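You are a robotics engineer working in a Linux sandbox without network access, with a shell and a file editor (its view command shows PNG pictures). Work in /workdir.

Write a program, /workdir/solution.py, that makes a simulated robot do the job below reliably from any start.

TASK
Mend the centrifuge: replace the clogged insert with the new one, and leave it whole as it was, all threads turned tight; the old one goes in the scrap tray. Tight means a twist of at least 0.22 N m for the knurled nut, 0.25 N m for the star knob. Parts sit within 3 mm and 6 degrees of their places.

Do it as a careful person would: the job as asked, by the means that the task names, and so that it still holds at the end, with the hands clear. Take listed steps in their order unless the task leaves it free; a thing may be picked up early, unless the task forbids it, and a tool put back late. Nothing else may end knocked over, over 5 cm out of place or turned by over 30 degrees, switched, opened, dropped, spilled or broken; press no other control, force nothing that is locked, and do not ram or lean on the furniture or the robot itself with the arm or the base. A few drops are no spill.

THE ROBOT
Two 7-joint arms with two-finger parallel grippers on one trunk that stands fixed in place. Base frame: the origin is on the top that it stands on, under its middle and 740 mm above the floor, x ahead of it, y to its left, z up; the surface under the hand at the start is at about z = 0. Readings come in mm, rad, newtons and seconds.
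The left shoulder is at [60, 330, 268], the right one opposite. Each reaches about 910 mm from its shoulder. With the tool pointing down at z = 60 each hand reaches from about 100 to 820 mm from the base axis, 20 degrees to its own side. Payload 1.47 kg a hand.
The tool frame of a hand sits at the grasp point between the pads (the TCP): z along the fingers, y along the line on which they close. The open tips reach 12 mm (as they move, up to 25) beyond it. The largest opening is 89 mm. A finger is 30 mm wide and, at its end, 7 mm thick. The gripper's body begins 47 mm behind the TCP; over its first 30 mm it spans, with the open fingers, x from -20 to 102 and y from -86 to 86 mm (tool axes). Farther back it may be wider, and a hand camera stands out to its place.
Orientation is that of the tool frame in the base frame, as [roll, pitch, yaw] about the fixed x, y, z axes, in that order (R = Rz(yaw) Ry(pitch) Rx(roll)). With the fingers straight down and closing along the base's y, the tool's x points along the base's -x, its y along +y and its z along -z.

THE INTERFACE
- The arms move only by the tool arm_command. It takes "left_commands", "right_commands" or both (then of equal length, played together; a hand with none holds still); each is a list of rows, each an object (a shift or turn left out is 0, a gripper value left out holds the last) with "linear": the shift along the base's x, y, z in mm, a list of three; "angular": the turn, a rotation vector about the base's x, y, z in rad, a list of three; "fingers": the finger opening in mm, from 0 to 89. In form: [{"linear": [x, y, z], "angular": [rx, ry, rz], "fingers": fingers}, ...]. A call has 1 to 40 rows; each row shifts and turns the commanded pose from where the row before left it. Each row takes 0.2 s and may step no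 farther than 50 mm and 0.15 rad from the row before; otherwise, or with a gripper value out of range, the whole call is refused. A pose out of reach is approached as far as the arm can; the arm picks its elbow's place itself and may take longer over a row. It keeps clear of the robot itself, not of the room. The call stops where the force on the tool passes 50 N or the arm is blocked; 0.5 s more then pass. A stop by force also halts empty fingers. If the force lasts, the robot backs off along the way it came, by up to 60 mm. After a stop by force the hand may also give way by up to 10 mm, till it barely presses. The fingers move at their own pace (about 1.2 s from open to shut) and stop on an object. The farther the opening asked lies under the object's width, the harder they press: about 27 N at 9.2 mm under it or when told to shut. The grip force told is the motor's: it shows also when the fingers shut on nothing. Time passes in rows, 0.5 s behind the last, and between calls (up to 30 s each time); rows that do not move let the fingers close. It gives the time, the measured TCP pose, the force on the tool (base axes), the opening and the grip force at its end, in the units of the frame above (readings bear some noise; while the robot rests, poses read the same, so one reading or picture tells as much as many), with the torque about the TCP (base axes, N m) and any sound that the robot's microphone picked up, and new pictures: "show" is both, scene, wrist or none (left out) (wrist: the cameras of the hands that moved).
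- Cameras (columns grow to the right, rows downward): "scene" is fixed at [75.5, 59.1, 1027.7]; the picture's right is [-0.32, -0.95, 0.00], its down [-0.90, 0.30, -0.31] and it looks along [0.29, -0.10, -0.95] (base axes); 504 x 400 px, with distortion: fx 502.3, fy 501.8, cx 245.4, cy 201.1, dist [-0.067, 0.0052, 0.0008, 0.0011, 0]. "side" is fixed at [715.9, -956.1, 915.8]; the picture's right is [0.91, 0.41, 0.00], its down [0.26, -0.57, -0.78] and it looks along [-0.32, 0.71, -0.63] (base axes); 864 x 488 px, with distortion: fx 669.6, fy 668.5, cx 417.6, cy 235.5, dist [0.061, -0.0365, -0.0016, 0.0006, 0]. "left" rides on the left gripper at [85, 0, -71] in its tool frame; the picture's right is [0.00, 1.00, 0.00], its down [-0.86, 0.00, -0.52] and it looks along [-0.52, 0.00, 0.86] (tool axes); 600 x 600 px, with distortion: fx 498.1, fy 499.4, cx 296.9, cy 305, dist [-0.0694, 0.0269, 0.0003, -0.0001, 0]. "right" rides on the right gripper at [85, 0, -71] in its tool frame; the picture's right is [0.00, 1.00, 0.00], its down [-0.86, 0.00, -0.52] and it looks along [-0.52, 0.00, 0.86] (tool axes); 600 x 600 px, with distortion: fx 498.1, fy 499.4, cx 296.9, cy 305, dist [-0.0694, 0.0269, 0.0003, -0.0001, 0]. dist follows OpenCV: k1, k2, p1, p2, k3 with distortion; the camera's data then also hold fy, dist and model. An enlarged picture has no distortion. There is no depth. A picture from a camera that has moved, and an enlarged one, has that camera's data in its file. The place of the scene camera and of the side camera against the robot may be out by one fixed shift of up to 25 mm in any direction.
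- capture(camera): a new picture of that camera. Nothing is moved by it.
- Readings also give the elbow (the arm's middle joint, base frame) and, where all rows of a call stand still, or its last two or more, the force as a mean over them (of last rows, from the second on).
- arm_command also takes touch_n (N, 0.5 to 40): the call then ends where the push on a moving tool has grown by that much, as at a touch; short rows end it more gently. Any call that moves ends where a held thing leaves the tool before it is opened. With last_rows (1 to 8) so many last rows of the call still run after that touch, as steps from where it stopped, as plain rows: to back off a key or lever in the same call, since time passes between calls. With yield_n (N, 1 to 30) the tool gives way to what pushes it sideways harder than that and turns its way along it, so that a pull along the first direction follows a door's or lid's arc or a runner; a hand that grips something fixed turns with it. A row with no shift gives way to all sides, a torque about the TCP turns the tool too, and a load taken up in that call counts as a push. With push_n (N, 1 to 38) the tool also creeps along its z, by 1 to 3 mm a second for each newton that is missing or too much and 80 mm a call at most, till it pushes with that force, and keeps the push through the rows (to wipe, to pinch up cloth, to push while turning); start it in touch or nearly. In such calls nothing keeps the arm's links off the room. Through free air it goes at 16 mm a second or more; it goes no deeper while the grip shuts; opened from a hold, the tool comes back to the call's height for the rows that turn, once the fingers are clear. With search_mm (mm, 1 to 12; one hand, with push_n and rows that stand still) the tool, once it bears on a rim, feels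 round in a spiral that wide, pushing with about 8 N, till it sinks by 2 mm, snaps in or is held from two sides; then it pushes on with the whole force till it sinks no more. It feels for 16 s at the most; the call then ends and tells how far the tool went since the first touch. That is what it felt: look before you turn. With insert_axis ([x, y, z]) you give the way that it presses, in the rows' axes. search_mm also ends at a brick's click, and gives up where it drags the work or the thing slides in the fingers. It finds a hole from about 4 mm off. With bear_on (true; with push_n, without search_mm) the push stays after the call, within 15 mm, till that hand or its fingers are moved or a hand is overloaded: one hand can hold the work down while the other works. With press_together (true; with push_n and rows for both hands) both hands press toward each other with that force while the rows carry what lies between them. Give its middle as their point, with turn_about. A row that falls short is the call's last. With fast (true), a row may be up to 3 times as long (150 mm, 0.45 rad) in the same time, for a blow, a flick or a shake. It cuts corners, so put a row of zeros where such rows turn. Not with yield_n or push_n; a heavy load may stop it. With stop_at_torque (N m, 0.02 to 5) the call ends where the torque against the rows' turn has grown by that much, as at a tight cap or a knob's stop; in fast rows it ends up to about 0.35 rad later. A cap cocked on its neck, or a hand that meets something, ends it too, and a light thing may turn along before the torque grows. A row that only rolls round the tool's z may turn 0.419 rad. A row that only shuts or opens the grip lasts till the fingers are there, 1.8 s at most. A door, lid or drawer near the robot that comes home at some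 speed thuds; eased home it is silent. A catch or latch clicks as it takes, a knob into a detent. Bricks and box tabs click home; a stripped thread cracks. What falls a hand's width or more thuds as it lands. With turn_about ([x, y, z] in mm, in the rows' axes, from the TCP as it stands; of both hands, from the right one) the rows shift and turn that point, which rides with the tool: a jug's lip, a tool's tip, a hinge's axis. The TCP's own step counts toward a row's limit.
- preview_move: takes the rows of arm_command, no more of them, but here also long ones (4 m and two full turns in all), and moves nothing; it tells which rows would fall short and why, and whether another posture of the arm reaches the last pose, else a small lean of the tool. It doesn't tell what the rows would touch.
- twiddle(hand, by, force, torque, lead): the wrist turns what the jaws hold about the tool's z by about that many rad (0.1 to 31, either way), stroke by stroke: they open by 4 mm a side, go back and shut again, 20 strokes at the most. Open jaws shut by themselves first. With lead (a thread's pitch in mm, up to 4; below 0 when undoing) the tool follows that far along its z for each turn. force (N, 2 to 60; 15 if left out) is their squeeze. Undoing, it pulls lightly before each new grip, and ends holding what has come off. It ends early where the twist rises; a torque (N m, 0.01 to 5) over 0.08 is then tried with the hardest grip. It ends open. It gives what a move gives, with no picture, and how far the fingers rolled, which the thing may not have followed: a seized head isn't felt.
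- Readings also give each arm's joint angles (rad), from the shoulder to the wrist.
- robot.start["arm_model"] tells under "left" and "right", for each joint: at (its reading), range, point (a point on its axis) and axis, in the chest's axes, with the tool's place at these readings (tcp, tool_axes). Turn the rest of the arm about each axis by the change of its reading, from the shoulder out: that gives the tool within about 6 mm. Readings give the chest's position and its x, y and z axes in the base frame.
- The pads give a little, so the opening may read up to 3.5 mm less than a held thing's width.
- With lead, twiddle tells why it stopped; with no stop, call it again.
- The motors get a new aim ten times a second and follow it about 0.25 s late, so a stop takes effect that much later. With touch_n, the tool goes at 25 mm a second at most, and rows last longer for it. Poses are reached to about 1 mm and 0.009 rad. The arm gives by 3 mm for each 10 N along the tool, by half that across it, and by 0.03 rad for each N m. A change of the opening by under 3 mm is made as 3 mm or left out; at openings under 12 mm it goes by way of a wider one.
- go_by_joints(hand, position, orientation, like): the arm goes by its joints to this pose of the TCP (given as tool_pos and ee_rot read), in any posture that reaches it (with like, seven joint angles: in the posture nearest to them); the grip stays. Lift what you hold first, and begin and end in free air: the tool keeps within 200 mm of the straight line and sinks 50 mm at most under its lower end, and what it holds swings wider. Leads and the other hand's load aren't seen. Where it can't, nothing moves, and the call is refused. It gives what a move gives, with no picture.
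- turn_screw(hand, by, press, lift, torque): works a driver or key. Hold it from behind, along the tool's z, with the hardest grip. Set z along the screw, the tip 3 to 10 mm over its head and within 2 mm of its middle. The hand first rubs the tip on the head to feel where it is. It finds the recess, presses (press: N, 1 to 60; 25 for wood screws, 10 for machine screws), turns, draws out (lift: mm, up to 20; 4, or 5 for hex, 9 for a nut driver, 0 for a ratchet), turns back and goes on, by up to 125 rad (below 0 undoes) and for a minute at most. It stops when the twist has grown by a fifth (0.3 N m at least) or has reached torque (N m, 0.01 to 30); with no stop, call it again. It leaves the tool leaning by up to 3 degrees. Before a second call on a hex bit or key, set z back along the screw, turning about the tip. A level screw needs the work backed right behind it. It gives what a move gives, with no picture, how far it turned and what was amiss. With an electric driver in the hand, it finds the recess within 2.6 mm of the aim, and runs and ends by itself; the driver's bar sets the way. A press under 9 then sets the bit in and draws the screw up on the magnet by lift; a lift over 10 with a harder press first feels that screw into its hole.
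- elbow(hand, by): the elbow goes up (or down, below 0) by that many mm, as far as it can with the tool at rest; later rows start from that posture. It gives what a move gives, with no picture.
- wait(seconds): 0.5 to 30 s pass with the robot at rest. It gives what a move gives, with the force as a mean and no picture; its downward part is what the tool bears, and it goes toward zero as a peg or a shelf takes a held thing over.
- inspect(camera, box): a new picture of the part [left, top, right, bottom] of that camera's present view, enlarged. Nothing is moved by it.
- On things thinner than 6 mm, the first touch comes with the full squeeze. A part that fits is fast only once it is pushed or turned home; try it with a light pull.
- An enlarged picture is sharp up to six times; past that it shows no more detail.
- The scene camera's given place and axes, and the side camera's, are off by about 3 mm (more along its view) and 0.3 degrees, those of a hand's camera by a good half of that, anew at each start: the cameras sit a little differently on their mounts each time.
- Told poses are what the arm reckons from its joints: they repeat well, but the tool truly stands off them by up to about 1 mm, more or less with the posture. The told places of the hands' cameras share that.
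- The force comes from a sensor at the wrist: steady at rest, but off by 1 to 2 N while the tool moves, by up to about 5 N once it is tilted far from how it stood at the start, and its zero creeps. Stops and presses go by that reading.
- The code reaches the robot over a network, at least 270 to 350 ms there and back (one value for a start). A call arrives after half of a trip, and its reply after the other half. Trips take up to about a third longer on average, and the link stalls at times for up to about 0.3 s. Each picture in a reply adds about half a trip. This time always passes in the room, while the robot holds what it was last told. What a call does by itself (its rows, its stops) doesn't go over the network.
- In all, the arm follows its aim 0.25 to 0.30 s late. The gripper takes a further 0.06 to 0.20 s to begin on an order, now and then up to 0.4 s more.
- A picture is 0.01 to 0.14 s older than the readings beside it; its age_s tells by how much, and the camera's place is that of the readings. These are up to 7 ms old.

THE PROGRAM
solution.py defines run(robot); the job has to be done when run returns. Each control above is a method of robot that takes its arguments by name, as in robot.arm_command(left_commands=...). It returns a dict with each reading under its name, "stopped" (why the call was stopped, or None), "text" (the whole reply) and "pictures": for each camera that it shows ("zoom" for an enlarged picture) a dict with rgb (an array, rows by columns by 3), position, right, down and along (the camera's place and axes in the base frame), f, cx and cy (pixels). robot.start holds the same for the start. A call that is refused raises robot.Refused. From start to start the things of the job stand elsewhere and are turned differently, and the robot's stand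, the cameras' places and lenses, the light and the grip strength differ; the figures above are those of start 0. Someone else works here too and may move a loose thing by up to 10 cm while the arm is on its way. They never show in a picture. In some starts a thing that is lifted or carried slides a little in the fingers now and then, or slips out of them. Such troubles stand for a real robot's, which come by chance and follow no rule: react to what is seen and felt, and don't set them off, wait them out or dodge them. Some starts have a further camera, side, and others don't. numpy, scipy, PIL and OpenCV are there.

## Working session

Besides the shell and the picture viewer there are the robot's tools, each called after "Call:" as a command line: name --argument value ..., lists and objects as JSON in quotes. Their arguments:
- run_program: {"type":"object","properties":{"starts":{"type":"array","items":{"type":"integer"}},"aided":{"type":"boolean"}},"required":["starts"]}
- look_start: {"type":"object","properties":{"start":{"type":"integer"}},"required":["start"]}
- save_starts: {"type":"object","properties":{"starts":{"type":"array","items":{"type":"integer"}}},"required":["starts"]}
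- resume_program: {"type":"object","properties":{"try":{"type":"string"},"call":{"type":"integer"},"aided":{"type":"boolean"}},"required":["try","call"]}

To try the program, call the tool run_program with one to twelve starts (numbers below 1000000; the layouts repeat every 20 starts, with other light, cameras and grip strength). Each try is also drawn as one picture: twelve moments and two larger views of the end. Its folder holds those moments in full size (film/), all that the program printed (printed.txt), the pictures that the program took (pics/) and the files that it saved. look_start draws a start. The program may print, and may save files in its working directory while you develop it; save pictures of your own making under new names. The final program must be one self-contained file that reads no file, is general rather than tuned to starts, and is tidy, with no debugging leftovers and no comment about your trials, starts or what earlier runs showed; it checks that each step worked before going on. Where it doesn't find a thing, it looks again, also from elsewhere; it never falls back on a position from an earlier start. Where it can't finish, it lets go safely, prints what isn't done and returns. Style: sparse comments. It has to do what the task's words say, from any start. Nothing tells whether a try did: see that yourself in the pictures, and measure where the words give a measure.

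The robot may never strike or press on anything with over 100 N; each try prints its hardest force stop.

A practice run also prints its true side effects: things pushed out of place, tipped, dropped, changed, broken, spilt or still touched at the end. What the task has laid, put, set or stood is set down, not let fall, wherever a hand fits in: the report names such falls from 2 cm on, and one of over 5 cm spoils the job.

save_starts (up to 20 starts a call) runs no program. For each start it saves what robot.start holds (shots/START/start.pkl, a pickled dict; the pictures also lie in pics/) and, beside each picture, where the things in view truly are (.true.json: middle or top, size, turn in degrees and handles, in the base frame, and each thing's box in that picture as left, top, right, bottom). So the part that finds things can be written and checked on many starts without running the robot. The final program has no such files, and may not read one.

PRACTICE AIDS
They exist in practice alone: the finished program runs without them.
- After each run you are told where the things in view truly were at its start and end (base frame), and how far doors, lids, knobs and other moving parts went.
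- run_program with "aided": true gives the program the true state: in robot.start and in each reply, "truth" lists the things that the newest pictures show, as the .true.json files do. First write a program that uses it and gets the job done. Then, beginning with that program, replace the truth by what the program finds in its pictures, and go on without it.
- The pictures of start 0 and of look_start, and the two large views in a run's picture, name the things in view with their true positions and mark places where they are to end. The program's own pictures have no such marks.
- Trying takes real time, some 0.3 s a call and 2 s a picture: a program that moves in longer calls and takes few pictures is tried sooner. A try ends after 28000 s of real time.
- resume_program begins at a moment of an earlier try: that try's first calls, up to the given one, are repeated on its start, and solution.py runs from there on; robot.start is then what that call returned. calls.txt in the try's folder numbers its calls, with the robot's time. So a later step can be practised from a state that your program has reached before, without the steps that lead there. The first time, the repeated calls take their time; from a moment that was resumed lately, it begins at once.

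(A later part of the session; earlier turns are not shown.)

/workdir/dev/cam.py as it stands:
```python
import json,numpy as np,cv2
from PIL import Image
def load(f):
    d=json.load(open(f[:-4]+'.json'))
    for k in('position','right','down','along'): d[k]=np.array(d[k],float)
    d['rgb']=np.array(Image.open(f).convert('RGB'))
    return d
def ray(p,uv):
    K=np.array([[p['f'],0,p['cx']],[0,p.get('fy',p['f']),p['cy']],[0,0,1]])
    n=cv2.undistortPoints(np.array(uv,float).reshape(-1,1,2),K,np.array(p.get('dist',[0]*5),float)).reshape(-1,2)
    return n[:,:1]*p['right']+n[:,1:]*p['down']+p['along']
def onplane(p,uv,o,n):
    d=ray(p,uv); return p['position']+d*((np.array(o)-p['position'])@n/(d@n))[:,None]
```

Call:
run_program --starts '[1,2,3,7,8,9,12,13,15,17]' --aided true

```text
start 1: the program ran to its end; ended at 134 s after 89 calls; force stops 2, the hardest at 68 N; side effects: none; picture: runs/011_start1/film.png
truly, at the start (base frame, mm): new insert middle [207.0, 212.0, 27.0], turned -10.0 degrees; outer cover middle [370.0, 50.0, 99.0], turned -90.0 degrees; star knob middle [370.0, 50.0, 180.0], turned -90.0 degrees; scrap tray top [391.0, -257.0, 4.0], turned -90.0 degrees; leaflet middle [562.0, 333.0, 133.0], turned -81.0 degrees; scrap tray middle [391.0, -257.0, 15.0], turned -90.0 degrees
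truly, at the end (base frame, mm): new insert middle [205.0, 211.0, 27.0], turned -72.0 degrees; outer cover middle [370.0, 50.0, 99.0], turned -46.0 degrees; star knob middle [370.0, 50.0, 180.0], turned -20.0 degrees; scrap tray top [391.0, -258.0, 4.0], turned -90.0 degrees; leaflet middle [562.0, 333.0, 133.0], turned -81.0 degrees
3.0, 27.0], -57.0, 0, [0.0, 54.0])
! 97.8 [448.5, -147.4, 265.0] az-105 F [0.6, -0.2, -0.6] Tz 0.0 w 0.0 20.3 
    ['stops so far: 2, the hardest at 68 N']
   T new insert ([452.0, -143.0, 27.0], -57.0, 0, [0.0, 54.0])
! 99.7 [386.5, -104.2, 265.6] az-90 F [0.0, -0.1, -0.1] Tz 0.0 w 0.0 19.3 
    ['stops so far: 2, the hardest at 68 N']
   T new insert ([452.0, -143.0, 27.0], -57.0, 0, [0.0, 54.0])
! 102.3 [386.8, -104.0, 65.6] az-90 F [0.2, -0.2, 0.0] Tz 0.0 w 0.0 19.9 
    ['stops so far: 2, the hardest at 68 N']
   T new insert ([452.0, -143.0, 27.0], -57.0, 0, [0.0, 54.0])
! 104.9 [386.8, -104.0, 38.1] az-90 F [0.1, -0.1, -0.1] Tz 0.01 w 0.0 19.7 
    ['stops so far: 2, the hardest at 68 N']
! 109.4 [386.7, -104.1, 264.7] az-90 F [0.1, -0.1, -0.3] Tz 0.0 w 88.9 0.1 
    ['stops so far: 2, the hardest at 68 N']
! 110.6 [387.0, -103.9, 264.7] az-90 F [0.0, -0.2, -0.2] Tz 0.0 w 88.9 0.1 
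    ['stops so far: 2, the hardest at 68 N']
   T new insert ([452.0, -143.0, 27.0], -57.0, 0, [0.0, 54.0])
! 112.8 [386.9, -103.7, 135.3] az-90 F [0.3, -0.5, 0.1] Tz 0.01 w 88.9 0.0 
    ['stops so far: 2, the hardest at 68 N']
   T new insert ([452.0, -143.0, 27.0], -57.0, 0, [0.0, 54.0])
! 114.8 [448.9, -147.2, 105.0] az-90 F [-0.1, -0.1, 0.1] Tz 0.0 w 88.9 0.1 
    ['stops so far: 2, the hardest at 68 N']
! 116.7 [448.8, -147.4, 43.3] az-90 F [0.1, -0.1, 0.1] Tz 0.0 w 88.9 0.1 
    ['stops so far: 2, the hardest at 68 N']
grip3 119.0 [448.4, -147.3, 43.3] az-90 F [0.2, -0.2, 0.0] Tz 0.01 w 64.0 27.8 
    ['stops so far: 2, the hardest at 68 N']
   T new insert ([448.0, -144.0, 27.0], -57.0, 0, [0.0, 54.0])
! 121.6 [448.6, -147.0, 265.3] az-90 F [0.3, 0.1, 0.1] Tz -0.01 w 64.0 27.1 
    ['stops so far: 2, the hardest at 68 N']
   T new insert ([448.0, -144.0, 249.0], -57.0, 0, [222.0, 276.0])
! 125.1 [203.5, 208.5, 264.7] az-105 F [0.0, -0.4, -0.3] Tz 0.0 w 64.0 27.0 
    ['stops so far: 2, the hardest at 68 N']
   T new insert ([205.0, 211.0, 248.0], -72.0, 0, [221.0, 275.0])
! 127.6 [204.2, 208.3, 65.3] az-105 F [0.0, 0.4, -0.4] Tz 0.0 w 63.6 27.1 
    ['stops so far: 2, the hardest at 68 N']
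   T new insert ([205.0, 211.0, 49.0], -72.0, 0, [22.0, 76.0])
! 130.4 [204.1, 208.3, 43.3] az-105 F [-0.2, -0.1, 0.3] Tz 0.01 w 63.6 27.2 stopped in row 4 (right hand): the force on the tool changed by as much as 
    ['stops so far: 2, the hardest at 68 N']
! 133.9 [203.8, 208.0, 259.4] az-105 F [0.1, -0.2, -0.4] Tz 0.0 w 88.9 0.0 
    ['stops so far: 2, the hardest at 68 N']

start 2: the program ran to its end; ended at 126 s after 89 calls; force stops 5, the hardest at 85 N; side effects: none; picture: runs/011_start2/film.png
truly, at the start (base frame, mm): new insert middle [216.0, 128.0, 27.0], turned -12.0 degrees; outer cover middle [320.0, 100.0, 99.0], turned -90.0 degrees; star knob middle [320.0, 100.0, 180.0], turned -90.0 degrees; scrap tray top [166.0, -114.0, 4.0], turned -94.0 degrees
truly, at the end (base frame, mm): new insert middle [206.0, 136.0, 27.0], turned -15.0 degrees; outer cover middle [320.0, 100.0, 99.0], turned -90.0 degrees; star knob middle [320.0, 100.0, 180.0], turned -91.0 degrees; scrap tray top [166.0, -114.0, 4.0], turned -94.0 degrees; scrap tray middle [166.0, -114.0, 15.0], turned -94.0 degrees; leaflet middle [529.0, 418.0, 133.0], turned -86.0 degrees
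5 N']
   T new insert ([180.0, 147.0, 249.0], -13.0, 1, [222.0, 277.0])
! 95.9 [348.7, -40.8, 283.1] az-90 F [-0.2, -0.3, -0.3] Tz 0.01 w 47.2 24.7 
    ['stops so far: 4, the hardest at 85 N']
   T new insert ([357.0, -53.0, 249.0], 6.0, 1, [222.0, 277.0])
! 98.2 [347.8, -39.9, 83.2] az-90 F [-0.3, -0.3, -0.5] Tz 0.01 w 47.2 25.2 
    ['stops so far: 4, the hardest at 85 N']
   T new insert ([356.0, -53.0, 49.0], 6.0, 1, [22.0, 77.0])
! 100.7 [349.1, -40.9, 63.8] az-90 F [0.1, -1.1, -0.2] Tz -0.02 w 47.2 25.4 stopped in row 4 (right hand): the force on the tool changed by as much as 
    ['stops so far: 4, the hardest at 85 N']
! 104.3 [348.5, -40.1, 264.3] az-90 F [-0.1, -0.7, -0.5] Tz 0.01 w 88.8 0.0 
    ['stops so far: 4, the hardest at 85 N']
! 105.4 [348.5, -39.9, 264.5] az-90 F [0.0, -0.6, -0.4] Tz 0.01 w 88.8 0.1 
    ['stops so far: 4, the hardest at 85 N']
   T new insert ([358.0, -53.0, 27.0], 5.0, 0, [0.0, 54.0])
! 107.4 [348.9, -40.0, 134.7] az-90 F [0.1, -0.5, 0.3] Tz 0.02 w 88.8 0.2 
    ['stops so far: 4, the hardest at 85 N']
   T new insert ([358.0, -53.0, 27.0], 5.0, 0, [0.0, 54.0])
! 109.0 [366.2, -43.4, 104.4] az-90 F [-0.4, -0.6, 0.1] Tz 0.01 w 88.8 0.0 
    ['stops so far: 4, the hardest at 85 N']
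! 110.9 [366.0, -42.9, 42.5] az-90 F [0.0, -0.5, -0.1] Tz 0.01 w 88.8 0.0 
    ['stops so far: 4, the hardest at 85 N']
grip3 113.1 [366.3, -42.9, 42.8] az-90 F [-0.4, -0.7, 2.6] Tz 0.02 w 64.9 25.2 
    ['stops so far: 4, the hardest at 85 N']
   T new insert ([365.0, -54.0, 27.0], 4.0, 0, [0.0, 54.0])
! 115.6 [366.5, -44.0, 264.2] az-90 F [0.3, -0.6, 0.0] Tz 0.0 w 64.9 25.7 
    ['stops so far: 4, the hardest at 85 N']
   T new insert ([366.0, -54.0, 248.0], 4.0, 0, [221.0, 275.0])
! 118.3 [224.1, 138.5, 264.4] az-109 F [-0.2, 0.0, 0.2] Tz 0.0 w 64.9 26.2 
    ['stops so far: 4, the hardest at 85 N']
   T new insert ([220.0, 128.0, 248.0], -15.0, 0, [221.0, 276.0])
! 120.7 [224.5, 138.3, 105.2] az-109 F [-2.5, -0.3, 1.1] Tz -0.04 w 64.9 25.5 stopped in row 5 (right hand): the force on the tool passed its limit at 50
    ['stops so far: 5, the hardest at 85 N']
   T new insert ([220.0, 128.0, 90.0], -15.0, 1, [62.0, 117.0])
! 122.5 [225.4, 139.0, 105.6] az-109 F [-0.7, -0.7, 1.2] Tz -0.02 w 64.9 25.5 stopped in row 2 (right hand): the force on the tool changed by as much as 
    ['stops so far: 5, the hardest at 85 N']
! 126.0 [225.2, 138.3, 259.8] az-109 F [-0.2, -0.6, 0.2] Tz 0.0 w 88.8 0.1 
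    ['stops so far: 5, the hardest at 85 N']

start 3: the program ran to its end; ended at 61 s after 42 calls; force stops 0; side effects: none; picture: runs/011_start3/film.png
truly, at the start (base frame, mm): new insert middle [325.0, 173.0, 27.0], turned -113.0 degrees; outer cover middle [220.0, 100.0, 99.0], turned -90.0 degrees; star knob middle [220.0, 100.0, 180.0], turned -90.0 degrees; scrap tray top [170.0, -140.0, 4.0], turned -105.0 degrees; leaflet middle [504.0, 252.0, 133.0], turned -93.0 degrees; scrap tray middle [170.0, -140.0, 15.0], turned -105.0 degrees
truly, at the end (base frame, mm): new insert middle [243.0, -42.0, 39.0], turned -87.0 degrees; outer cover middle [220.0, 100.0, 99.0], turned -90.0 degrees; star knob middle [220.0, 100.0, 180.0], turned -90.0 degrees; scrap tray top [169.0, -141.0, 4.0], turned -105.0 degrees; scrap tray middle [169.0, -141.0, 15.0], turned -105.0 degrees; rotor liner box middle [510.0, -320.0, 35.0], turned -76.0 degrees; leaflet middle [504.0, 252.0, 133.0], turned -93.0 degrees
L 4.7 [206.7, 733.7, 420.2] az100 F [0.0, -0.2, -0.2] Tz 0.0 w 88.7 0.1 
   T new insert ([325.0, 173.0, 27.0], -113.0, 0, [0.0, 54.0])
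   T new insert ([325.0, 173.0, 27.0], -113.0, 0, [0.0, 54.0])
grip0 43.2 [325.2, 173.1, 38.5] az-118 F [0.3, 0.0, 0.8] Tz 0.01 w 63.6 27.3 
   T new insert ([325.0, 173.0, 27.0], -112.0, 0, [0.0, 55.0])
   T new insert ([325.0, 173.0, 249.0], -112.0, 1, [221.0, 276.0])
   T new insert ([240.0, -49.0, 249.0], -85.0, 0, [221.0, 276.0])
! 51.7 [241.3, -47.7, 64.0] az-90 F [-0.6, 0.2, 7.2] Tz -0.01 w 63.6 27.7 
   T new insert ([241.0, -47.0, 53.0], -84.0, 8, [21.0, 85.0])
! 53.5 [240.3, -48.2, 63.7] az-90 F [-0.1, -0.3, -0.3] Tz 0.02 w 63.6 26.1 stopped in row 2 (right hand): the force on the tool changed by as much as 
! 57.8 [239.8, -50.6, 262.7] az-90 F [0.2, 0.1, -0.2] Tz 0.01 w 88.7 0.0 
! 58.8 [240.0, -50.2, 262.9] az-90 F [0.1, -0.1, -0.2] Tz 0.0 w 88.7 0.1 
   T new insert ([243.0, -42.0, 39.0], -87.0, 29, [-4.0, 82.0])
! 60.8 [240.2, -50.2, 133.7] az-90 F [-0.3, -0.1, -0.2] Tz 0.0 w 88.7 0.0 
   T new insert ([243.0, -42.0, 39.0], -87.0, 29, [-4.0, 82.0])

start 7: the program ran to its end; ended at 129 s after 89 calls; force stops 7, the hardest at 78 N; side effects: none; picture: runs/011_start7/film.png
truly, at the start (base frame, mm): new insert middle [182.0, 80.0, 27.0], turned -126.0 degrees; outer cover middle [320.0, -50.0, 99.0], turned -90.0 degrees; star knob middle [320.0, -50.0, 180.0], turned -90.0 degrees; scrap tray top [225.0, -388.0, 4.0], turned -114.0 degrees; leaflet middle [531.0, 244.0, 133.0], turned -85.0 degrees
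truly, at the end (base frame, mm): new insert middle [403.0, -174.0, 27.0], turned -111.0 degrees; outer cover middle [320.0, -50.0, 99.0], turned -99.0 degrees; star knob middle [320.0, -50.0, 180.0], turned -87.0 degrees; scrap tray top [225.0, -388.0, 4.0], turned -114.0 degrees
] Tz 0.08 w 0.0 0.1 stopped in row 3 (right hand): the force on the tool passed its limit at 75
    ['stops so far: 4, the hardest at 78 N']
   T new insert ([403.0, -174.0, 27.0], -111.0, 0, [0.0, 54.0])
! 97.2 [250.8, -35.8, 118.1] az-88 F [0.3, 0.1, 0.2] Tz 0.0 w 0.0 0.1 stopped in row 3 (right hand): the force on the tool passed its limit at 50
    ['stops so far: 5, the hardest at 78 N']
   T new insert ([403.0, -174.0, 27.0], -111.0, 0, [0.0, 54.0])
! 99.1 [250.8, -35.4, 117.8] az-88 F [-0.4, -0.7, 0.8] Tz -0.01 w 0.0 0.0 stopped in row 2 (right hand): the force on the tool changed by as much as 
    ['stops so far: 5, the hardest at 78 N']
! 102.9 [231.2, -31.3, 278.4] az-88 F [0.2, -0.2, -0.1] Tz 0.0 w 50.8 0.1 
    ['stops so far: 6, the hardest at 78 N']
! 104.6 [231.2, -31.2, 278.3] az-90 F [0.1, -0.3, -0.2] Tz 0.01 w 88.8 0.0 
    ['stops so far: 6, the hardest at 78 N']
   T new insert ([403.0, -174.0, 27.0], -111.0, 0, [0.0, 54.0])
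! 106.6 [232.8, -29.1, 155.7] az-90 F [2.7, -1.5, 10.8] Tz -0.06 w 89.9 2.9 
    ['stops so far: 6, the hardest at 78 N']
   T new insert ([403.0, -174.0, 27.0], -111.0, 0, [0.0, 54.0])
! 108.6 [286.4, 1.7, 125.2] az-90 F [-17.6, 8.3, 12.7] Tz -0.09 w 80.7 0.1 
    ['stops so far: 6, the hardest at 78 N']
! 110.3 [293.5, 12.0, 112.1] az-90 F [-0.2, 8.0, 4.3] Tz -0.08 w 83.7 0.1 stopped in row 5 (right hand): the force on the tool passed its limit at 66
    ['stops so far: 7, the hardest at 78 N']
grip3 116.2 [297.0, 12.3, 110.5] az-90 F [4.7, 12.3, 2.7] Tz 0.3 w 28.4 19.9 
    ['stops so far: 7, the hardest at 78 N']
   T new insert ([403.0, -174.0, 27.0], -111.0, 0, [0.0, 54.0])
! 118.6 [295.1, 5.6, 265.4] az-90 F [0.4, 0.1, -0.2] Tz 0.0 w 28.1 20.5 
    ['stops so far: 7, the hardest at 78 N']
   T new insert ([403.0, -174.0, 27.0], -111.0, 0, [0.0, 54.0])
! 121.3 [149.9, 172.5, 265.2] az-107 F [0.5, 0.1, -0.3] Tz -0.01 w 28.1 20.1 
    ['stops so far: 7, the hardest at 78 N']
   T new insert ([403.0, -174.0, 27.0], -111.0, 0, [0.0, 54.0])
! 123.0 [150.4, 172.2, 260.2] az-107 F [0.4, 0.0, 0.0] Tz -0.01 w 28.1 20.8 
    ['stops so far: 7, the hardest at 78 N']
   T new insert ([403.0, -174.0, 27.0], -111.0, 0, [0.0, 54.0])
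! 124.6 [150.3, 172.4, 259.4] az-107 F [0.4, -0.1, 0.2] Tz 0.0 w 28.1 20.2 
    ['stops so far: 7, the hardest at 78 N']
! 129.2 [150.5, 173.1, 486.7] az-107 F [0.4, 0.2, -0.4] Tz -0.01 w 88.3 0.0 
    ['the left upper arm leant on something, up to 11 N', 'stops so far: 7, the hardest at 78 N']

start 8: the program ran to its end; ended at 129 s after 89 calls; force stops 7, the hardest at 70 N; side effects: none; picture: runs/011_start8/film.png
truly, at the start (base frame, mm): new insert middle [204.0, 110.0, 27.0], turned -2.0 degrees; outer cover middle [370.0, -100.0, 99.0], turned -90.0 degrees; star knob middle [370.0, -100.0, 180.0], turned -90.0 degrees; scrap tray top [218.0, -439.0, 4.0], turned -74.0 degrees; leaflet middle [568.0, 159.0, 133.0], turned -91.0 degrees
truly, at the end (base frame, mm): new insert middle [237.0, 57.0, 27.0], turned -7.0 degrees; outer cover middle [370.0, -100.0, 99.0], turned -101.0 degrees; star knob middle [370.0, -100.0, 180.0], turned -90.0 degrees; scrap tray top [218.0, -439.0, 4.0], turned -74.0 degrees; leaflet middle [568.0, 159.0, 133.0], turned -91.0 degrees; scrap tray middle [218.0, -439.0, 15.0], turned -74.0 degrees
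 force on the tool passed its limit at 52
    ['stops so far: 1, the hardest at 52 N']
   T new insert ([237.0, 57.0, 27.0], -7.0, 0, [0.0, 54.0])
! 103.5 [321.8, -124.8, 169.1] az-102 F [-3.3, -0.9, 2.7] Tz 0.03 w 0.0 21.9 stopped in row 2 (right hand): the force on the tool changed by as much as 
    ['stops so far: 1, the hardest at 52 N']
! 108.1 [387.6, -250.3, 260.1] az-102 F [0.1, 0.2, -0.1] Tz -0.01 w 88.8 0.0 
    ['stops so far: 1, the hardest at 52 N']
! 109.3 [387.7, -250.2, 260.0] az-90 F [0.1, 0.1, -0.1] Tz 0.0 w 88.8 0.1 
    ['stops so far: 1, the hardest at 52 N']
   T new insert ([237.0, 57.0, 27.0], -7.0, 0, [0.0, 54.0])
! 111.4 [387.1, -250.4, 130.3] az-90 F [0.2, 0.1, -0.2] Tz 0.0 w 88.8 0.0 
    ['stops so far: 1, the hardest at 52 N']
   T new insert ([237.0, 57.0, 27.0], -7.0, 0, [0.0, 54.0])
! 113.8 [341.0, -157.5, 121.3] az-90 F [0.8, -2.2, 0.6] Tz -0.09 w 88.8 0.0 stopped in row 5 (right hand): the force on the tool passed its limit at 50
    ['stops so far: 2, the hardest at 52 N']
! 115.2 [340.3, -153.8, 120.1] az-90 F [1.0, -1.4, -0.4] Tz -0.07 w 88.8 0.0 stopped in row 3 (right hand): the force on the tool passed its limit at 70
    ['stops so far: 3, the hardest at 70 N']
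grip3 117.5 [340.5, -156.9, 119.8] az-90 F [1.3, -10.4, 1.7] Tz -0.19 w 0.0 22.1 
    ['stops so far: 3, the hardest at 70 N']
   T new insert ([237.0, 57.0, 27.0], -7.0, 0, [0.0, 54.0])
! 119.3 [330.4, -149.6, 125.0] az-90 F [-2.4, -3.3, 2.7] Tz -0.01 w 0.0 0.1 stopped in row 3 (right hand): the force on the tool passed its limit at 50
    ['stops so far: 4, the hardest at 70 N']
   T new insert ([237.0, 57.0, 27.0], -7.0, 0, [0.0, 54.0])
! 121.2 [311.3, -134.2, 127.6] az-102 F [0.2, -0.8, -0.6] Tz -0.05 w 0.0 0.1 stopped in row 3 (right hand): the force on the tool passed its limit at 50
    ['stops so far: 5, the hardest at 70 N']
   T new insert ([237.0, 57.0, 27.0], -7.0, 0, [0.0, 54.0])
! 123.0 [312.1, -132.0, 123.5] az-102 F [-0.8, 0.3, 0.9] Tz 0.01 w 0.0 0.0 stopped in row 2 (right hand): the force on the tool passed its limit at 50
    ['stops so far: 6, the hardest at 70 N']
   T new insert ([237.0, 57.0, 27.0], -7.0, 0, [0.0, 54.0])
! 124.8 [312.3, -131.9, 123.6] az-102 F [-0.5, -0.1, 0.8] Tz -0.01 w 0.0 0.1 stopped in row 1 (right hand): the force on the tool changed by as much as 
    ['stops so far: 6, the hardest at 70 N']
! 128.6 [253.1, -51.9, 172.2] az-102 F [0.2, 0.3, 0.0] Tz -0.01 w 40.3 0.0 
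    ['stops so far: 7, the hardest at 70 N']

start 9: the program ran to its end; ended at 130 s after 89 calls; force stops 0; side effects: none; picture: runs/011_start9/film.png
truly, at the start (base frame, mm): new insert middle [273.0, 214.0, 27.0], turned 60.0 degrees; outer cover middle [370.0, 0.0, 99.0], turned -90.0 degrees; star knob middle [370.0, 0.0, 180.0], turned -90.0 degrees; scrap tray top [314.0, -299.0, 4.0], turned -114.0 degrees
truly, at the end (base frame, mm): new insert middle [273.0, 215.0, 27.0], turned 49.0 degrees; outer cover middle [370.0, 0.0, 99.0], turned -90.0 degrees; star knob middle [370.0, 0.0, 180.0], turned -90.0 degrees; scrap tray top [314.0, -299.0, 4.0], turned -114.0 degrees; leaflet middle [628.0, 268.0, 133.0], turned -96.0 degrees
 214.0, 27.0], 60.0, 0, [0.0, 54.0])
grip0 43.8 [272.6, 213.8, 38.1] az-111 F [-0.1, -0.1, 0.3] Tz 0.0 w 63.1 27.3 
   T new insert ([272.0, 215.0, 27.0], 60.0, 0, [0.0, 54.0])
   T new insert ([272.0, 214.0, 249.0], 60.0, 0, [222.0, 276.0])
   T new insert ([389.0, -149.0, 248.0], 81.0, 0, [221.0, 275.0])
   T new insert ([390.0, -149.0, 49.0], 81.0, 1, [22.0, 77.0])
! 53.7 [389.9, -150.0, 58.5] az-90 F [0.4, -2.8, 0.1] Tz -0.04 w 63.1 26.7 stopped in row 2 (right hand): the force on the tool changed by as much as 
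   T new insert ([388.0, -154.0, 27.0], 81.0, 0, [0.0, 54.0])
   T new insert ([388.0, -154.0, 27.0], 81.0, 0, [0.0, 54.0])
grip1 66.7 [387.8, -154.8, 38.2] az-90 F [-0.1, -1.7, -0.1] Tz 0.07 w 63.1 27.3 
   T new insert ([388.0, -155.0, 27.0], 81.0, 0, [0.0, 54.0])
   T new insert ([387.0, -154.0, 249.0], 81.0, 1, [221.0, 276.0])
   T new insert ([272.0, 214.0, 249.0], 60.0, 1, [221.0, 276.0])
   T new insert ([271.0, 214.0, 49.0], 60.0, 1, [21.0, 76.0])
! 77.2 [272.2, 214.1, 38.5] az-111 F [0.3, 0.2, 0.8] Tz 0.0 w 63.1 26.5 stopped in row 4 (right hand): the force on the tool changed by as much as 
   T new insert ([272.0, 215.0, 27.0], 60.0, 0, [0.0, 54.0])
   T new insert ([272.0, 215.0, 27.0], 60.0, 0, [0.0, 54.0])
grip2 89.7 [272.0, 215.2, 38.0] az-111 F [0.0, 0.6, 0.5] Tz 0.0 w 63.1 26.7 
   T new insert ([271.0, 215.0, 27.0], 60.0, 0, [0.0, 54.0])
   T new insert ([271.0, 216.0, 248.0], 60.0, 0, [221.0, 275.0])
   T new insert ([390.0, -150.0, 249.0], 81.0, 0, [222.0, 276.0])
   T new insert ([390.0, -149.0, 50.0], 81.0, 1, [22.0, 78.0])
! 101.3 [390.2, -148.9, 60.3] az-90 F [0.5, -2.1, 1.0] Tz -0.01 w 63.1 27.2 stopped in row 2 (right hand): the force on the tool changed by as much as 
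   T new insert ([391.0, -139.0, 27.0], 69.0, 0, [0.0, 54.0])
   T new insert ([391.0, -139.0, 27.0], 69.0, 0, [0.0, 54.0])
! 111.2 [396.9, -143.1, 47.1] az-90 F [1.2, -15.0, 16.2] Tz 0.07 w 88.9 0.2 
grip3 113.6 [397.2, -143.2, 47.0] az-90 F [1.3, -14.5, 17.5] Tz -0.03 w 63.8 27.4 
   T new insert ([397.0, -140.0, 27.0], 69.0, 0, [0.0, 54.0])
   T new insert ([390.0, -136.0, 240.0], 70.0, 5, [210.0, 270.0])
   T new insert ([273.0, 215.0, 240.0], 49.0, 5, [210.0, 270.0])
   T new insert ([273.0, 215.0, 40.0], 49.0, 5, [10.0, 70.0])
! 125.1 [273.2, 213.3, 49.3] az-111 F [0.2, 0.3, 0.0] Tz 0.01 w 63.8 27.4 stopped in row 3 (right hand): the force on the tool changed by as much as 
! 129.3 [272.5, 213.5, 258.0] az-111 F [-0.1, 0.5, 0.2] Tz 0.0 w 88.9 0.1

start 12: the program crashed; ended at 21 s after 14 calls; force stops 0; side effects: none; picture: runs/011_start12/film.png
truly, at the start (base frame, mm): new insert middle [162.0, -13.0, 27.0], turned -5.0 degrees; outer cover middle [270.0, -150.0, 99.0], turned -90.0 degrees; star knob middle [270.0, -150.0, 180.0], turned -90.0 degrees; scrap tray top [201.0, -467.0, 4.0], turned -78.0 degrees; leaflet middle [544.0, -20.0, 133.0], turned -91.0 degrees; scrap tray middle [201.0, -467.0, 15.0], turned -78.0 degrees; rotor liner box middle [560.0, -570.0, 35.0], turned -76.0 degrees
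truly, at the end (base frame, mm): new insert middle [162.0, -13.0, 27.0], turned -5.0 degrees; outer cover middle [270.0, -150.0, 99.0], turned -90.0 degrees; star knob middle [270.0, -150.0, 180.0], turned -90.0 degrees; scrap tray top [201.0, -467.0, 4.0], turned -78.0 degrees; leaflet middle [544.0, -20.0, 133.0], turned -91.0 degrees; scrap tray middle [201.0, -467.0, 15.0], turned -78.0 degrees
L 5.8 [207.7, 733.3, 421.0] az100 F [0.6, -0.4, 0.1] Tz 0.0 w 88.9 0.1 
! 10.0 [379.6, -424.4, 419.7] az-196 F [0.1, 0.0, 0.1] Tz 0.0 w 88.9 0.0 
! 13.3 [233.7, -234.0, 419.5] az-148 F [0.0, 0.0, 0.1] Tz 0.0 w 88.9 0.0 
! 16.2 [244.3, -67.4, 420.2] az-121 F [0.0, 0.0, 0.0] Tz 0.0 w 88.9 0.1 
! 19.1 [282.3, -177.3, 299.8] az-139 F [-0.3, 0.5, 0.1] Tz 0.04 w 88.9 0.1 
! 20.4 [282.7, -177.3, 249.8] az-139 F [-0.3, 0.2, 0.4] Tz 0.03 w 88.9 0.0 
Traceback (most recent call last):
  File "solution.py", line 74, in run
    A.go(az=r+a,hold=2); A.snap()
    ~~~~^^^^^^^^^^^^^^^
  File "solution.py", line 34, in go
    s.last=s.r.arm_command(**{s.side+'_commands':rows[:40]},**kw); rows=rows[40:]
           ~~~~~~~~~~~~~~~^^^^^^^^^^^^^^^^^^^^^^^^^^^^^^^^^^^^^^^
Refused: row 1 steps farther than a row can; nothing moved

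start 13: the program ran to its end; ended at 86 s after 59 calls; force stops 1, the hardest at 50 N; side effects: none; picture: runs/011_start13/film.png
truly, at the start (base frame, mm): new insert middle [210.0, 218.0, 27.0], turned 162.0 degrees; outer cover middle [270.0, -50.0, 99.0], turned -90.0 degrees; star knob middle [270.0, -50.0, 180.0], turned -90.0 degrees; scrap tray top [288.0, -416.0, 4.0], turned -123.0 degrees; scrap tray middle [288.0, -416.0, 15.0], turned -123.0 degrees; leaflet middle [538.0, 145.0, 133.0], turned -101.0 degrees; rotor liner box middle [560.0, -470.0, 35.0], turned -76.0 degrees
truly, at the end (base frame, mm): new insert middle [215.0, 197.0, 32.0], turned 167.0 degrees; outer cover middle [270.0, -50.0, 99.0], turned -90.0 degrees; star knob middle [270.0, -50.0, 180.0], turned -90.0 degrees; scrap tray top [288.0, -416.0, 4.0], turned -123.0 degrees; leaflet middle [538.0, 145.0, 133.0], turned -101.0 degrees
L 5.6 [206.9, 734.8, 420.2] az100 F [0.1, -0.2, 0.0] Tz 0.0 w 88.8 0.1 
   T new insert ([210.0, 218.0, 27.0], 162.0, 0, [0.0, 54.0])
   T new insert ([210.0, 218.0, 27.0], 162.0, 0, [0.0, 54.0])
grip0 43.6 [210.4, 217.3, 37.9] az-105 F [-0.2, 0.1, 0.3] Tz 0.0 w 64.1 27.0 
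   T new insert ([210.0, 218.0, 27.0], 162.0, 0, [0.0, 54.0])
   T new insert ([210.0, 218.0, 249.0], 162.0, 0, [222.0, 276.0])
   T new insert ([290.0, -199.0, 248.0], 174.0, 0, [221.0, 275.0])
   T new insert ([290.0, -200.0, 49.0], 173.0, 1, [21.0, 76.0])
! 53.8 [290.0, -200.4, 57.9] az-90 F [-0.4, -0.8, 0.8] Tz 0.04 w 63.6 26.5 stopped in row 2 (right hand): the force on the tool changed by as much as 
   T new insert ([291.0, -182.0, 27.0], 173.0, 0, [0.0, 54.0])
   T new insert ([291.0, -182.0, 27.0], 173.0, 0, [0.0, 54.0])
! 63.9 [296.2, -176.0, 69.3] az-90 F [-2.8, 0.4, 4.1] Tz -0.03 w 88.5 0.2 stopped in row 5 (right hand): the force on the tool passed its limit at 50
    ['stops so far: 1, the hardest at 50 N']
grip1 66.0 [298.4, -174.7, 72.4] az-90 F [-0.5, -4.7, 3.3] Tz 0.03 w 28.3 27.8 
    ['stops so far: 1, the hardest at 50 N']
   T new insert ([299.0, -181.0, 27.0], 171.0, 0, [0.0, 54.0])
! 68.5 [298.4, -174.7, 261.6] az-90 F [0.4, 0.0, -0.3] Tz -0.01 w 28.3 28.1 
    ['stops so far: 1, the hardest at 50 N']
   T new insert ([300.0, -181.0, 217.0], 171.0, 1, [189.0, 244.0])
! 72.8 [217.8, 225.9, 263.0] az-105 F [-0.1, 0.4, 0.1] Tz 0.0 w 28.3 27.6 
    ['stops so far: 1, the hardest at 50 N']
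   T new insert ([213.0, 199.0, 231.0], 162.0, 65, [184.0, 277.0])
! 75.1 [218.9, 226.5, 65.3] az-105 F [0.7, 1.0, 4.5] Tz 0.04 w 28.3 27.3 
    ['stops so far: 1, the hardest at 50 N']
   T new insert ([213.0, 198.0, 37.0], 164.0, 76, [-7.0, 82.0])
! 77.3 [218.8, 226.4, 54.3] az-105 F [-0.3, 0.6, 1.2] Tz 0.0 w 28.3 27.8 stopped in row 3 (right hand): the force on the tool changed by as much as 
    ['stops so far: 1, the hardest at 50 N']
! 81.9 [217.5, 225.4, 259.3] az-105 F [0.3, 0.3, -0.2] Tz 0.0 w 88.8 0.0 
    ['stops so far: 1, the hardest at 50 N']
! 83.0 [217.6, 225.9, 259.3] az-105 F [0.0, 0.3, 0.1] Tz 0.0 w 88.8 0.0 
    ['stops so far: 1, the hardest at 50 N']
   T new insert ([215.0, 197.0, 32.0], 167.0, 90, [-5.0, 68.0])
! 85.1 [217.7, 226.3, 130.1] az-105 F [-0.3, 0.1, 0.3] Tz 0.0 w 88.8 0.0 
    ['stops so far: 1, the hardest at 50 N']
   T new insert ([215.0, 197.0, 32.0], 167.0, 90, [-5.0, 68.0])

start 15: the program ran to its end; ended at 129 s after 89 calls; force stops 0; side effects: none; picture: runs/011_start15/film.png
truly, at the start (base frame, mm): new insert middle [218.0, 196.0, 27.0], turned -133.0 degrees; outer cover middle [370.0, 0.0, 99.0], turned -90.0 degrees; star knob middle [370.0, 0.0, 180.0], turned -90.0 degrees; scrap tray top [350.0, -363.0, 4.0], turned -99.0 degrees; scrap tray middle [350.0, -363.0, 15.0], turned -99.0 degrees; leaflet middle [610.0, 257.0, 133.0], turned -86.0 degrees
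truly, at the end (base frame, mm): new insert middle [219.0, 196.0, 27.0], turned -134.0 degrees; outer cover middle [370.0, 0.0, 99.0], turned -90.0 degrees; star knob middle [370.0, 0.0, 180.0], turned -90.0 degrees; leaflet middle [610.0, 257.0, 133.0], turned -86.0 degrees
0, 54.0])
   T new insert ([218.0, 196.0, 27.0], -133.0, 0, [0.0, 54.0])
grip0 42.7 [217.6, 194.6, 38.7] az-107 F [0.0, -0.4, 0.6] Tz 0.0 w 63.2 27.4 
   T new insert ([218.0, 196.0, 27.0], -133.0, 0, [0.0, 54.0])
   T new insert ([218.0, 196.0, 249.0], -133.0, 0, [222.0, 276.0])
   T new insert ([389.0, -150.0, 249.0], -116.0, 0, [222.0, 276.0])
   T new insert ([389.0, -149.0, 49.0], -116.0, 0, [22.0, 76.0])
! 52.9 [390.0, -151.0, 58.3] az-90 F [-0.1, -0.8, 1.3] Tz 0.0 w 63.2 27.7 stopped in row 2 (right hand): the force on the tool changed by as much as 
   T new insert ([390.0, -149.0, 27.0], -117.0, 0, [0.0, 54.0])
   T new insert ([390.0, -149.0, 27.0], -117.0, 0, [0.0, 54.0])
! 63.2 [390.5, -151.7, 38.6] az-90 F [0.6, -5.5, 3.4] Tz -0.02 w 88.8 0.0 
grip1 65.5 [390.6, -152.1, 38.4] az-90 F [1.1, -4.9, 3.4] Tz -0.09 w 63.2 27.4 
   T new insert ([390.0, -149.0, 27.0], -117.0, 0, [0.0, 54.0])
   T new insert ([389.0, -147.0, 248.0], -117.0, 1, [220.0, 276.0])
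   T new insert ([219.0, 197.0, 248.0], -134.0, 1, [220.0, 276.0])
   T new insert ([219.0, 197.0, 48.0], -134.0, 1, [20.0, 76.0])
! 77.9 [218.1, 195.4, 38.6] az-107 F [0.0, 0.1, 0.8] Tz -0.01 w 63.2 27.7 stopped in row 4 (right hand): the force on the tool changed by as much as 
   T new insert ([219.0, 198.0, 27.0], -134.0, 0, [0.0, 54.0])
   T new insert ([219.0, 198.0, 27.0], -134.0, 0, [0.0, 54.0])
grip2 90.5 [218.7, 197.4, 38.3] az-107 F [-0.1, 0.0, 0.5] Tz 0.0 w 63.2 27.3 
   T new insert ([219.0, 198.0, 27.0], -134.0, 0, [0.0, 54.0])
   T new insert ([218.0, 198.0, 249.0], -134.0, 0, [222.0, 276.0])
   T new insert ([390.0, -151.0, 249.0], -117.0, 0, [222.0, 276.0])
   T new insert ([389.0, -151.0, 49.0], -117.0, 0, [22.0, 76.0])
! 100.7 [390.3, -150.9, 58.3] az-90 F [0.0, -1.8, 0.8] Tz 0.03 w 63.2 27.7 stopped in row 2 (right hand): the force on the tool changed by as much as 
   T new insert ([392.0, -158.0, 27.0], -117.0, 0, [0.0, 54.0])
   T new insert ([392.0, -158.0, 27.0], -117.0, 0, [0.0, 54.0])
grip3 113.3 [391.7, -159.4, 37.9] az-90 F [0.0, -0.2, 0.6] Tz 0.0 w 63.2 27.2 
   T new insert ([392.0, -158.0, 27.0], -117.0, 0, [0.0, 54.0])
   T new insert ([391.0, -157.0, 249.0], -117.0, 0, [222.0, 276.0])
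   T new insert ([219.0, 196.0, 249.0], -134.0, 0, [221.0, 276.0])
   T new insert ([219.0, 196.0, 48.0], -134.0, 0, [21.0, 75.0])
! 125.6 [218.2, 194.6, 38.0] az-107 F [-0.2, -0.3, 0.6] Tz 0.01 w 63.2 27.6 stopped in row 4 (right hand): the force on the tool changed by as much as

start 17: the program ran to its end; ended at 124 s after 89 calls; force stops 0; side effects: none; picture: runs/011_start17/film.png
truly, at the start (base frame, mm): new insert middle [224.0, 156.0, 27.0], turned 114.0 degrees; outer cover middle [270.0, 0.0, 99.0], turned -90.0 degrees; star knob middle [270.0, 0.0, 180.0], turned -90.0 degrees; scrap tray top [270.0, -310.0, 4.0], turned -115.0 degrees; leaflet middle [532.0, 117.0, 133.0], turned -84.0 degrees; scrap tray middle [270.0, -310.0, 15.0], turned -115.0 degrees
truly, at the end (base frame, mm): new insert middle [224.0, 158.0, 27.0], turned 116.0 degrees; outer cover middle [270.0, 0.0, 99.0], turned -90.0 degrees; star knob middle [270.0, 0.0, 180.0], turned -90.0 degrees; scrap tray top [270.0, -310.0, 4.0], turned -115.0 degrees; leaflet middle [532.0, 117.0, 133.0], turned -84.0 degrees
0, 54.0])
   T new insert ([224.0, 156.0, 249.0], 114.0, 0, [222.0, 276.0])
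   T new insert ([289.0, -150.0, 249.0], 132.0, 0, [222.0, 276.0])
   T new insert ([289.0, -150.0, 50.0], 132.0, 0, [22.0, 77.0])
! 53.5 [289.3, -150.8, 58.4] az-90 F [0.7, -1.2, 0.5] Tz -0.06 w 63.7 27.2 stopped in row 2 (right hand): the force on the tool changed by as much as 
   T new insert ([299.0, -152.0, 27.0], 133.0, 0, [0.0, 54.0])
   T new insert ([299.0, -152.0, 27.0], 133.0, 0, [0.0, 54.0])
grip1 65.5 [298.1, -153.1, 37.9] az-90 F [0.4, 0.2, 0.7] Tz 0.0 w 63.2 27.2 
   T new insert ([298.0, -152.0, 27.0], 134.0, 0, [0.0, 54.0])
   T new insert ([298.0, -151.0, 246.0], 134.0, 0, [219.0, 273.0])
   T new insert ([223.0, 157.0, 246.0], 115.0, 0, [219.0, 273.0])
   T new insert ([223.0, 156.0, 46.0], 115.0, 0, [19.0, 73.0])
! 75.7 [223.3, 155.6, 40.3] az-109 F [0.2, -0.1, 1.0] Tz 0.0 w 63.2 27.7 stopped in row 4 (right hand): the force on the tool changed by as much as 
   T new insert ([224.0, 156.0, 27.0], 115.0, 0, [0.0, 54.0])
   T new insert ([224.0, 156.0, 27.0], 115.0, 0, [0.0, 54.0])
grip2 88.2 [223.0, 155.3, 38.4] az-109 F [0.2, 0.3, 0.7] Tz 0.0 w 63.2 27.7 
   T new insert ([223.0, 157.0, 27.0], 115.0, 0, [0.0, 54.0])
   T new insert ([223.0, 157.0, 249.0], 115.0, 0, [222.0, 276.0])
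   T new insert ([288.0, -149.0, 249.0], 134.0, 0, [222.0, 276.0])
   T new insert ([289.0, -150.0, 49.0], 133.0, 0, [22.0, 76.0])
! 97.8 [289.1, -151.2, 57.6] az-90 F [0.2, -1.4, 1.2] Tz 0.01 w 63.2 26.3 stopped in row 2 (right hand): the force on the tool changed by as much as 
! 101.3 [288.2, -150.9, 260.1] az-90 F [1.1, 0.2, 0.0] Tz -0.01 w 88.8 0.0 
   T new insert ([290.0, -150.0, 27.0], 135.0, 0, [0.0, 54.0])
   T new insert ([290.0, -150.0, 27.0], 135.0, 0, [0.0, 54.0])
! 105.8 [288.3, -151.4, 100.3] az-90 F [0.3, 0.1, 0.2] Tz -0.01 w 88.8 0.1 
! 107.7 [288.5, -151.9, 38.5] az-90 F [0.2, -5.2, 3.1] Tz 0.08 w 88.8 0.0 
grip3 109.8 [288.8, -152.4, 38.7] az-90 F [-0.5, -5.6, 4.9] Tz 0.06 w 63.2 26.8 
   T new insert ([289.0, -150.0, 27.0], 135.0, 0, [0.0, 54.0])
   T new insert ([289.0, -148.0, 248.0], 135.0, 1, [220.0, 276.0])
   T new insert ([224.0, 158.0, 248.0], 116.0, 1, [220.0, 276.0])
! 117.3 [222.4, 154.7, 59.5] az-109 F [0.4, 0.2, 0.0] Tz -0.01 w 63.2 27.2 
   T new insert ([224.0, 157.0, 48.0], 116.0, 1, [20.0, 76.0])
! 119.9 [223.3, 155.8, 39.3] az-109 F [0.2, -0.2, 1.0] Tz -0.01 w 63.2 27.2 stopped in row 4 (right hand): the force on the tool changed by as much as
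```

```bash
cd /workdir; ls runs
```

```text
002_start0
003_start0
004_start0
005_start0
006_start0
007_start0
008_start0
009_start0
010_start0
011_start1
011_start12
011_start13
011_start15
011_start17
011_start2
011_start3
011_start7
011_start8
011_start9
```

```bash
cd /workdir; for s in 1 8 7; do echo "== $s"; grep -v "stops so far" runs/011_start$s/printed.txt | sed 's/   T new insert//; s/stopped in row//; s/(right hand)//; s/Tz [-0-9.]*//; s/the force on the tool//' | cut -c1-110 | awk '!(/^ \(/ && $0==p){print}{p=$0}' | head -24; done; echo; head -8 runs/011_start2/printed.txt | cut -c1-140
```

```text
== 1
L 5.8 [206.8, 734.3, 419.9] az100 F [-0.5, 0.0, -0.4]  w 88.9 0.0 
 ([207.0, 212.0, 27.0], -10.0, 0, [0.0, 54.0])
grip0 45.2 [206.8, 211.8, 38.8] az-105 F [0.4, -0.3, 0.3]  w 63.6 26.8 
 ([207.0, 212.0, 27.0], -9.0, 0, [0.0, 54.0])
 ([207.0, 212.0, 249.0], -9.0, 0, [222.0, 276.0])
 ([389.0, -100.0, 249.0], 6.0, 0, [222.0, 276.0])
 ([389.0, -100.0, 49.0], 6.0, 0, [22.0, 76.0])
! 56.1 [389.3, -100.8, 59.2] az-90 F [-0.2, -1.5, 0.2]  w 63.6 27.1  2 :  changed by as much as 
 ([396.0, -102.0, 27.0], 6.0, 0, [0.0, 54.0])
! 66.9 [401.0, -99.8, 46.8] az-90 F [3.6, -0.5, 12.7]  w 89.3 0.0 
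grip1 69.3 [395.0, -102.9, 38.0] az-90 F [1.0, -2.3, -0.8]  w 0.0 23.0 
 ([452.0, -143.0, 27.0], -57.0, 0, [0.0, 54.0])
! 90.8 [278.8, 98.5, 122.6] az-105 F [-2.1, 3.8, -2.8]  w 85.4 0.1  6 :  passed its limit at 55
! 92.5 [279.9, 92.8, 122.9] az-105 F [-4.8, 3.2, -2.1]  w 81.1 0.1  5 :  passed its limit at 68
grip2 94.7 [282.8, 94.5, 124.5] az-105 F [0.0, -0.4, -0.2]  w 0.0 19.8 
 ([452.0, -143.0, 27.0], -57.0, 0, [0.0, 54.0])
! 97.8 [448.5, -147.4, 265.0] az-105 F [0.6, -0.2, -0.6]  w 0.0 20.3 
 ([452.0, -143.0, 27.0], -57.0, 0, [0.0, 54.0])
! 99.7 [386.5, -104.2, 265.6] az-90 F [0.0, -0.1, -0.1]  w 0.0 19.3 
 ([452.0, -143.0, 27.0], -57.0, 0, [0.0, 54.0])
! 102.3 [386.8, -104.0, 65.6] az-90 F [0.2, -0.2, 0.0]  w 0.0 19.9 
 ([452.0, -143.0, 27.0], -57.0, 0, [0.0, 54.0])
! 104.9 [386.8, -104.0, 38.1] az-90 F [0.1, -0.1, -0.1]  w 0.0 19.7 
! 109.4 [386.7, -104.1, 264.7] az-90 F [0.1, -0.1, -0.3]  w 88.9 0.1 
== 8
L 6.3 [207.0, 734.1, 419.9] az100 F [-0.1, 0.1, -0.5]  w 88.8 0.1 
 ([204.0, 110.0, 27.0], -2.0, 0, [0.0, 54.0])
grip0 45.3 [204.2, 109.7, 38.5] az-108 F [-0.1, -0.1, 0.0]  w 64.0 27.7 
 ([204.0, 110.0, 27.0], -2.0, 0, [0.0, 54.0])
 ([205.0, 110.0, 249.0], -2.0, 0, [222.0, 276.0])
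 ([390.0, -249.0, 249.0], 16.0, 0, [221.0, 276.0])
 ([390.0, -248.0, 50.0], 16.0, 0, [23.0, 77.0])
! 56.7 [389.6, -250.2, 56.7] az-90 F [-0.1, -3.1, 0.6]  w 64.0 27.5  3 :  changed by as much as 
 ([391.0, -249.0, 27.0], 16.0, 0, [0.0, 54.0])
! 68.2 [392.1, -251.5, 39.3] az-90 F [0.9, -4.8, 2.8]  w 88.4 0.1 
grip1 70.7 [392.1, -251.6, 39.5] az-90 F [0.8, -6.4, 5.1]  w 64.0 27.4 
 ([392.0, -249.0, 27.0], 16.0, 0, [0.0, 54.0])
 ([391.0, -247.0, 247.0], 16.0, 1, [219.0, 275.0])
 ([205.0, 112.0, 247.0], -2.0, 1, [219.0, 275.0])
 ([205.0, 112.0, 47.0], -2.0, 1, [20.0, 75.0])
! 81.5 [204.3, 110.1, 39.9] az-108 F [-0.2, 0.2, 0.4]  w 64.0 26.5  4 :  changed by as much as 
 ([205.0, 112.0, 27.0], -2.0, 0, [0.0, 54.0])
grip2 94.2 [204.4, 111.5, 38.1] az-108 F [0.1, 0.1, 0.1]  w 64.0 27.6 
 ([205.0, 112.0, 27.0], -2.0, 0, [0.0, 54.0])
 ([205.0, 112.0, 249.0], -2.0, 0, [222.0, 276.0])
! 99.0 [269.4, -14.3, 260.6] az-102 F [0.1, 0.1, -0.1]  w 6.7 1.0  4 : the held thing left the tool; the comma
    ['heard: thud']
 ([237.0, 57.0, 27.0], -7.0, 0, [0.0, 54.0])
! 101.6 [321.7, -123.7, 169.5] az-102 F [-3.7, -2.1, 3.2]  w 0.0 22.0  6 :  passed its limit at 52
== 7
L 6.1 [207.5, 734.2, 420.9] az100 F [-0.4, -0.2, -0.2]  w 88.8 0.1 
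 ([182.0, 80.0, 27.0], -126.0, 0, [0.0, 54.0])
grip0 44.6 [181.3, 79.8, 38.1] az-107 F [0.4, 0.2, 0.6]  w 64.0 26.9 
 ([182.0, 80.0, 27.0], -126.0, 0, [0.0, 54.0])
 ([181.0, 80.0, 249.0], -126.0, 0, [222.0, 276.0])
 ([339.0, -200.0, 249.0], -110.0, 0, [222.0, 276.0])
 ([340.0, -200.0, 50.0], -110.0, 0, [23.0, 77.0])
! 54.5 [340.2, -201.3, 57.4] az-90 F [0.5, -1.5, 0.0]  w 64.0 27.0  2 :  changed by as much as 
 ([340.0, -200.0, 27.0], -110.0, 0, [0.0, 54.0])
! 64.6 [344.6, -200.5, 44.9] az-90 F [1.8, -6.6, 13.0]  w 88.8 0.0 
grip1 66.9 [340.5, -201.9, 38.5] az-90 F [1.4, -3.9, 2.5]  w 0.0 21.8 
 ([403.0, -174.0, 27.0], -111.0, 0, [0.0, 54.0])
! 87.3 [243.5, 8.4, 124.7] az-107 F [-3.6, 4.3, -0.3]  w 79.7 0.1  5 :  passed its limit at 70
! 88.9 [248.3, 5.9, 124.4] az-107 F [-6.1, 4.2, -0.5]  w 77.5 0.0  4 :  passed its limit at 78
grip2 91.2 [250.3, 5.1, 124.8] az-107 F [0.3, -0.4, 0.4]  w 0.0 20.6 
 ([403.0, -174.0, 27.0], -111.0, 0, [0.0, 54.0])
! 93.5 [259.6, -18.2, 138.3] az-107 F [-1.4, 3.6, -1.3]  w 7.6 0.0  3 :  passed its limit at 68
 ([403.0, -174.0, 27.0], -111.0, 0, [0.0, 54.0])
! 95.4 [249.6, -36.8, 144.8] az-88 F [-2.6, 1.6, 0.8]  w 0.0 0.1  3 :  passed its limit at 75
 ([403.0, -174.0, 27.0], -111.0, 0, [0.0, 54.0])
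! 97.2 [250.8, -35.8, 118.1] az-88 F [0.3, 0.1, 0.2]  w 0.0 0.1  3 :  passed its limit at 50
 ([403.0, -174.0, 27.0], -111.0, 0, [0.0, 54.0])
! 99.1 [250.8, -35.4, 117.8] az-88 F [-0.4, -0.7, 0.8]  w 0.0 0.0  2 :  changed by as much as 
! 102.9 [231.2, -31.3, 278.4] az-88 F [0.2, -0.2, -0.1]  w 50.8 0.1 

L 5.7 [207.6, 734.2, 420.2] az100 F [0.0, -0.1, -0.2] Tz 0.01 w 88.8 0.0 
   T new insert ([216.0, 128.0, 27.0], -12.0, 0, [0.0, 54.0])
   T new insert ([216.0, 128.0, 27.0], -12.0, 0, [0.0, 54.0])
! 38.8 [214.8, 129.3, 112.2] az-109 F [-0.3, 0.3, -0.2] Tz 0.01 w 88.8 0.0 stopped in row 1 (right hand): the force on the tool passed its l
    ['stops so far: 1, the hardest at 50 N']
! 40.2 [213.0, 134.8, 105.6] az-109 F [-0.8, -0.1, 0.2] Tz 0.0 w 88.8 0.1 stopped in row 3 (right hand): the force on the tool passed its li
    ['stops so far: 2, the hardest at 50 N']
grip0 42.9 [212.6, 135.0, 105.5] az-109 F [-0.1, 0.0, -0.1] Tz 0.0 w 0.0 21.0 
```

```bash
cd /workdir/dev; cat > prof.py <<'E'
from cam import *
import sys
from PIL import ImageDraw
def proj(p,P):
    d=P-p['position']; z=d@p['along']; x=d@p['right']/z; y=d@p['down']/z
    k=np.array(p.get('dist',[0]*5),float); r2=x*x+y*y; s=1+k[0]*r2+k[1]*r2*r2
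    return np.stack([p['f']*(x*s+2*k[2]*x*y+k[3]*(r2+2*x*x))+p['cx'],p.get('fy',p['f'])*(y*s+k[2]*(r2+2*y*y)+2*k[3]*x*y)+p['cy']],-1)
def rect(f,c,rmax,z0,z1,s=6):
    """picture resampled on the vertical plane through the axis, facing the camera"""
    p=load('../runs/'+f); c=np.array([*c],float)
    v=c[:2]-p['position'][:2]; v/=np.linalg.norm(v); e=np.array([v[1],-v[0],0])
    r,z=np.meshgrid(np.arange(-rmax,rmax,1/s),np.arange(z1,z0,-1/s))
    uv=proj(p,c+r[...,None]*e+z[...,None]*np.array([0,0,1.])).astype(np.float32)
    im=Image.fromarray(cv2.remap(np.uint8(255*(p['rgb']/255)**0.7),uv[...,0],uv[...,1],cv2.INTER_CUBIC)); d=ImageDraw.Draw(im)
    for zz in range(int(np.ceil(z0/5)*5),z1,5):
        y=(z1-zz)*s; d.line([(0,y),(12,y)],fill=(0,255,0)); d.text((14,y-5),str(zz),fill=(0,255,0))
        for rr in range(-int(rmax//5)*5,rmax,5): d.point([((rr+rmax)*s+a,y+b) for a in(0,1) for b in (0,1)],fill=(0,255,0) if rr%10 else (255,0,255))
    return im
if __name__=='__main__':
    import glob
    ims=[rect('005_start0/pics/041_zoom.png',(372,-50,28),52,100,165),
     rect('005_start0/pics/028_left.png',(372,-50,183+30),30,-10,30),
     rect('006_start0/pics/061_zoom.png',(372,-50,122),25,-22,36),
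     rect('008_start0/pics/190_right.png',(231,10,0),42,-12,95),
     rect('009_start0/pics/189_right.png',(370,-49.5,200),34,-8,30),
     rect('009_start0/pics/200_right.png',(370,-50,40),38,-10,64)]
    W=Image.new('RGB',(1700,900)); 
    for im,o in zip(ims,[(0,0),(0,400),(370,400),(680,0),(0,660),(1200,0)]): W.paste(im,o)
    W.save('../pics/a.png')
E
python3 prof.py
```

```text
(no output)
```

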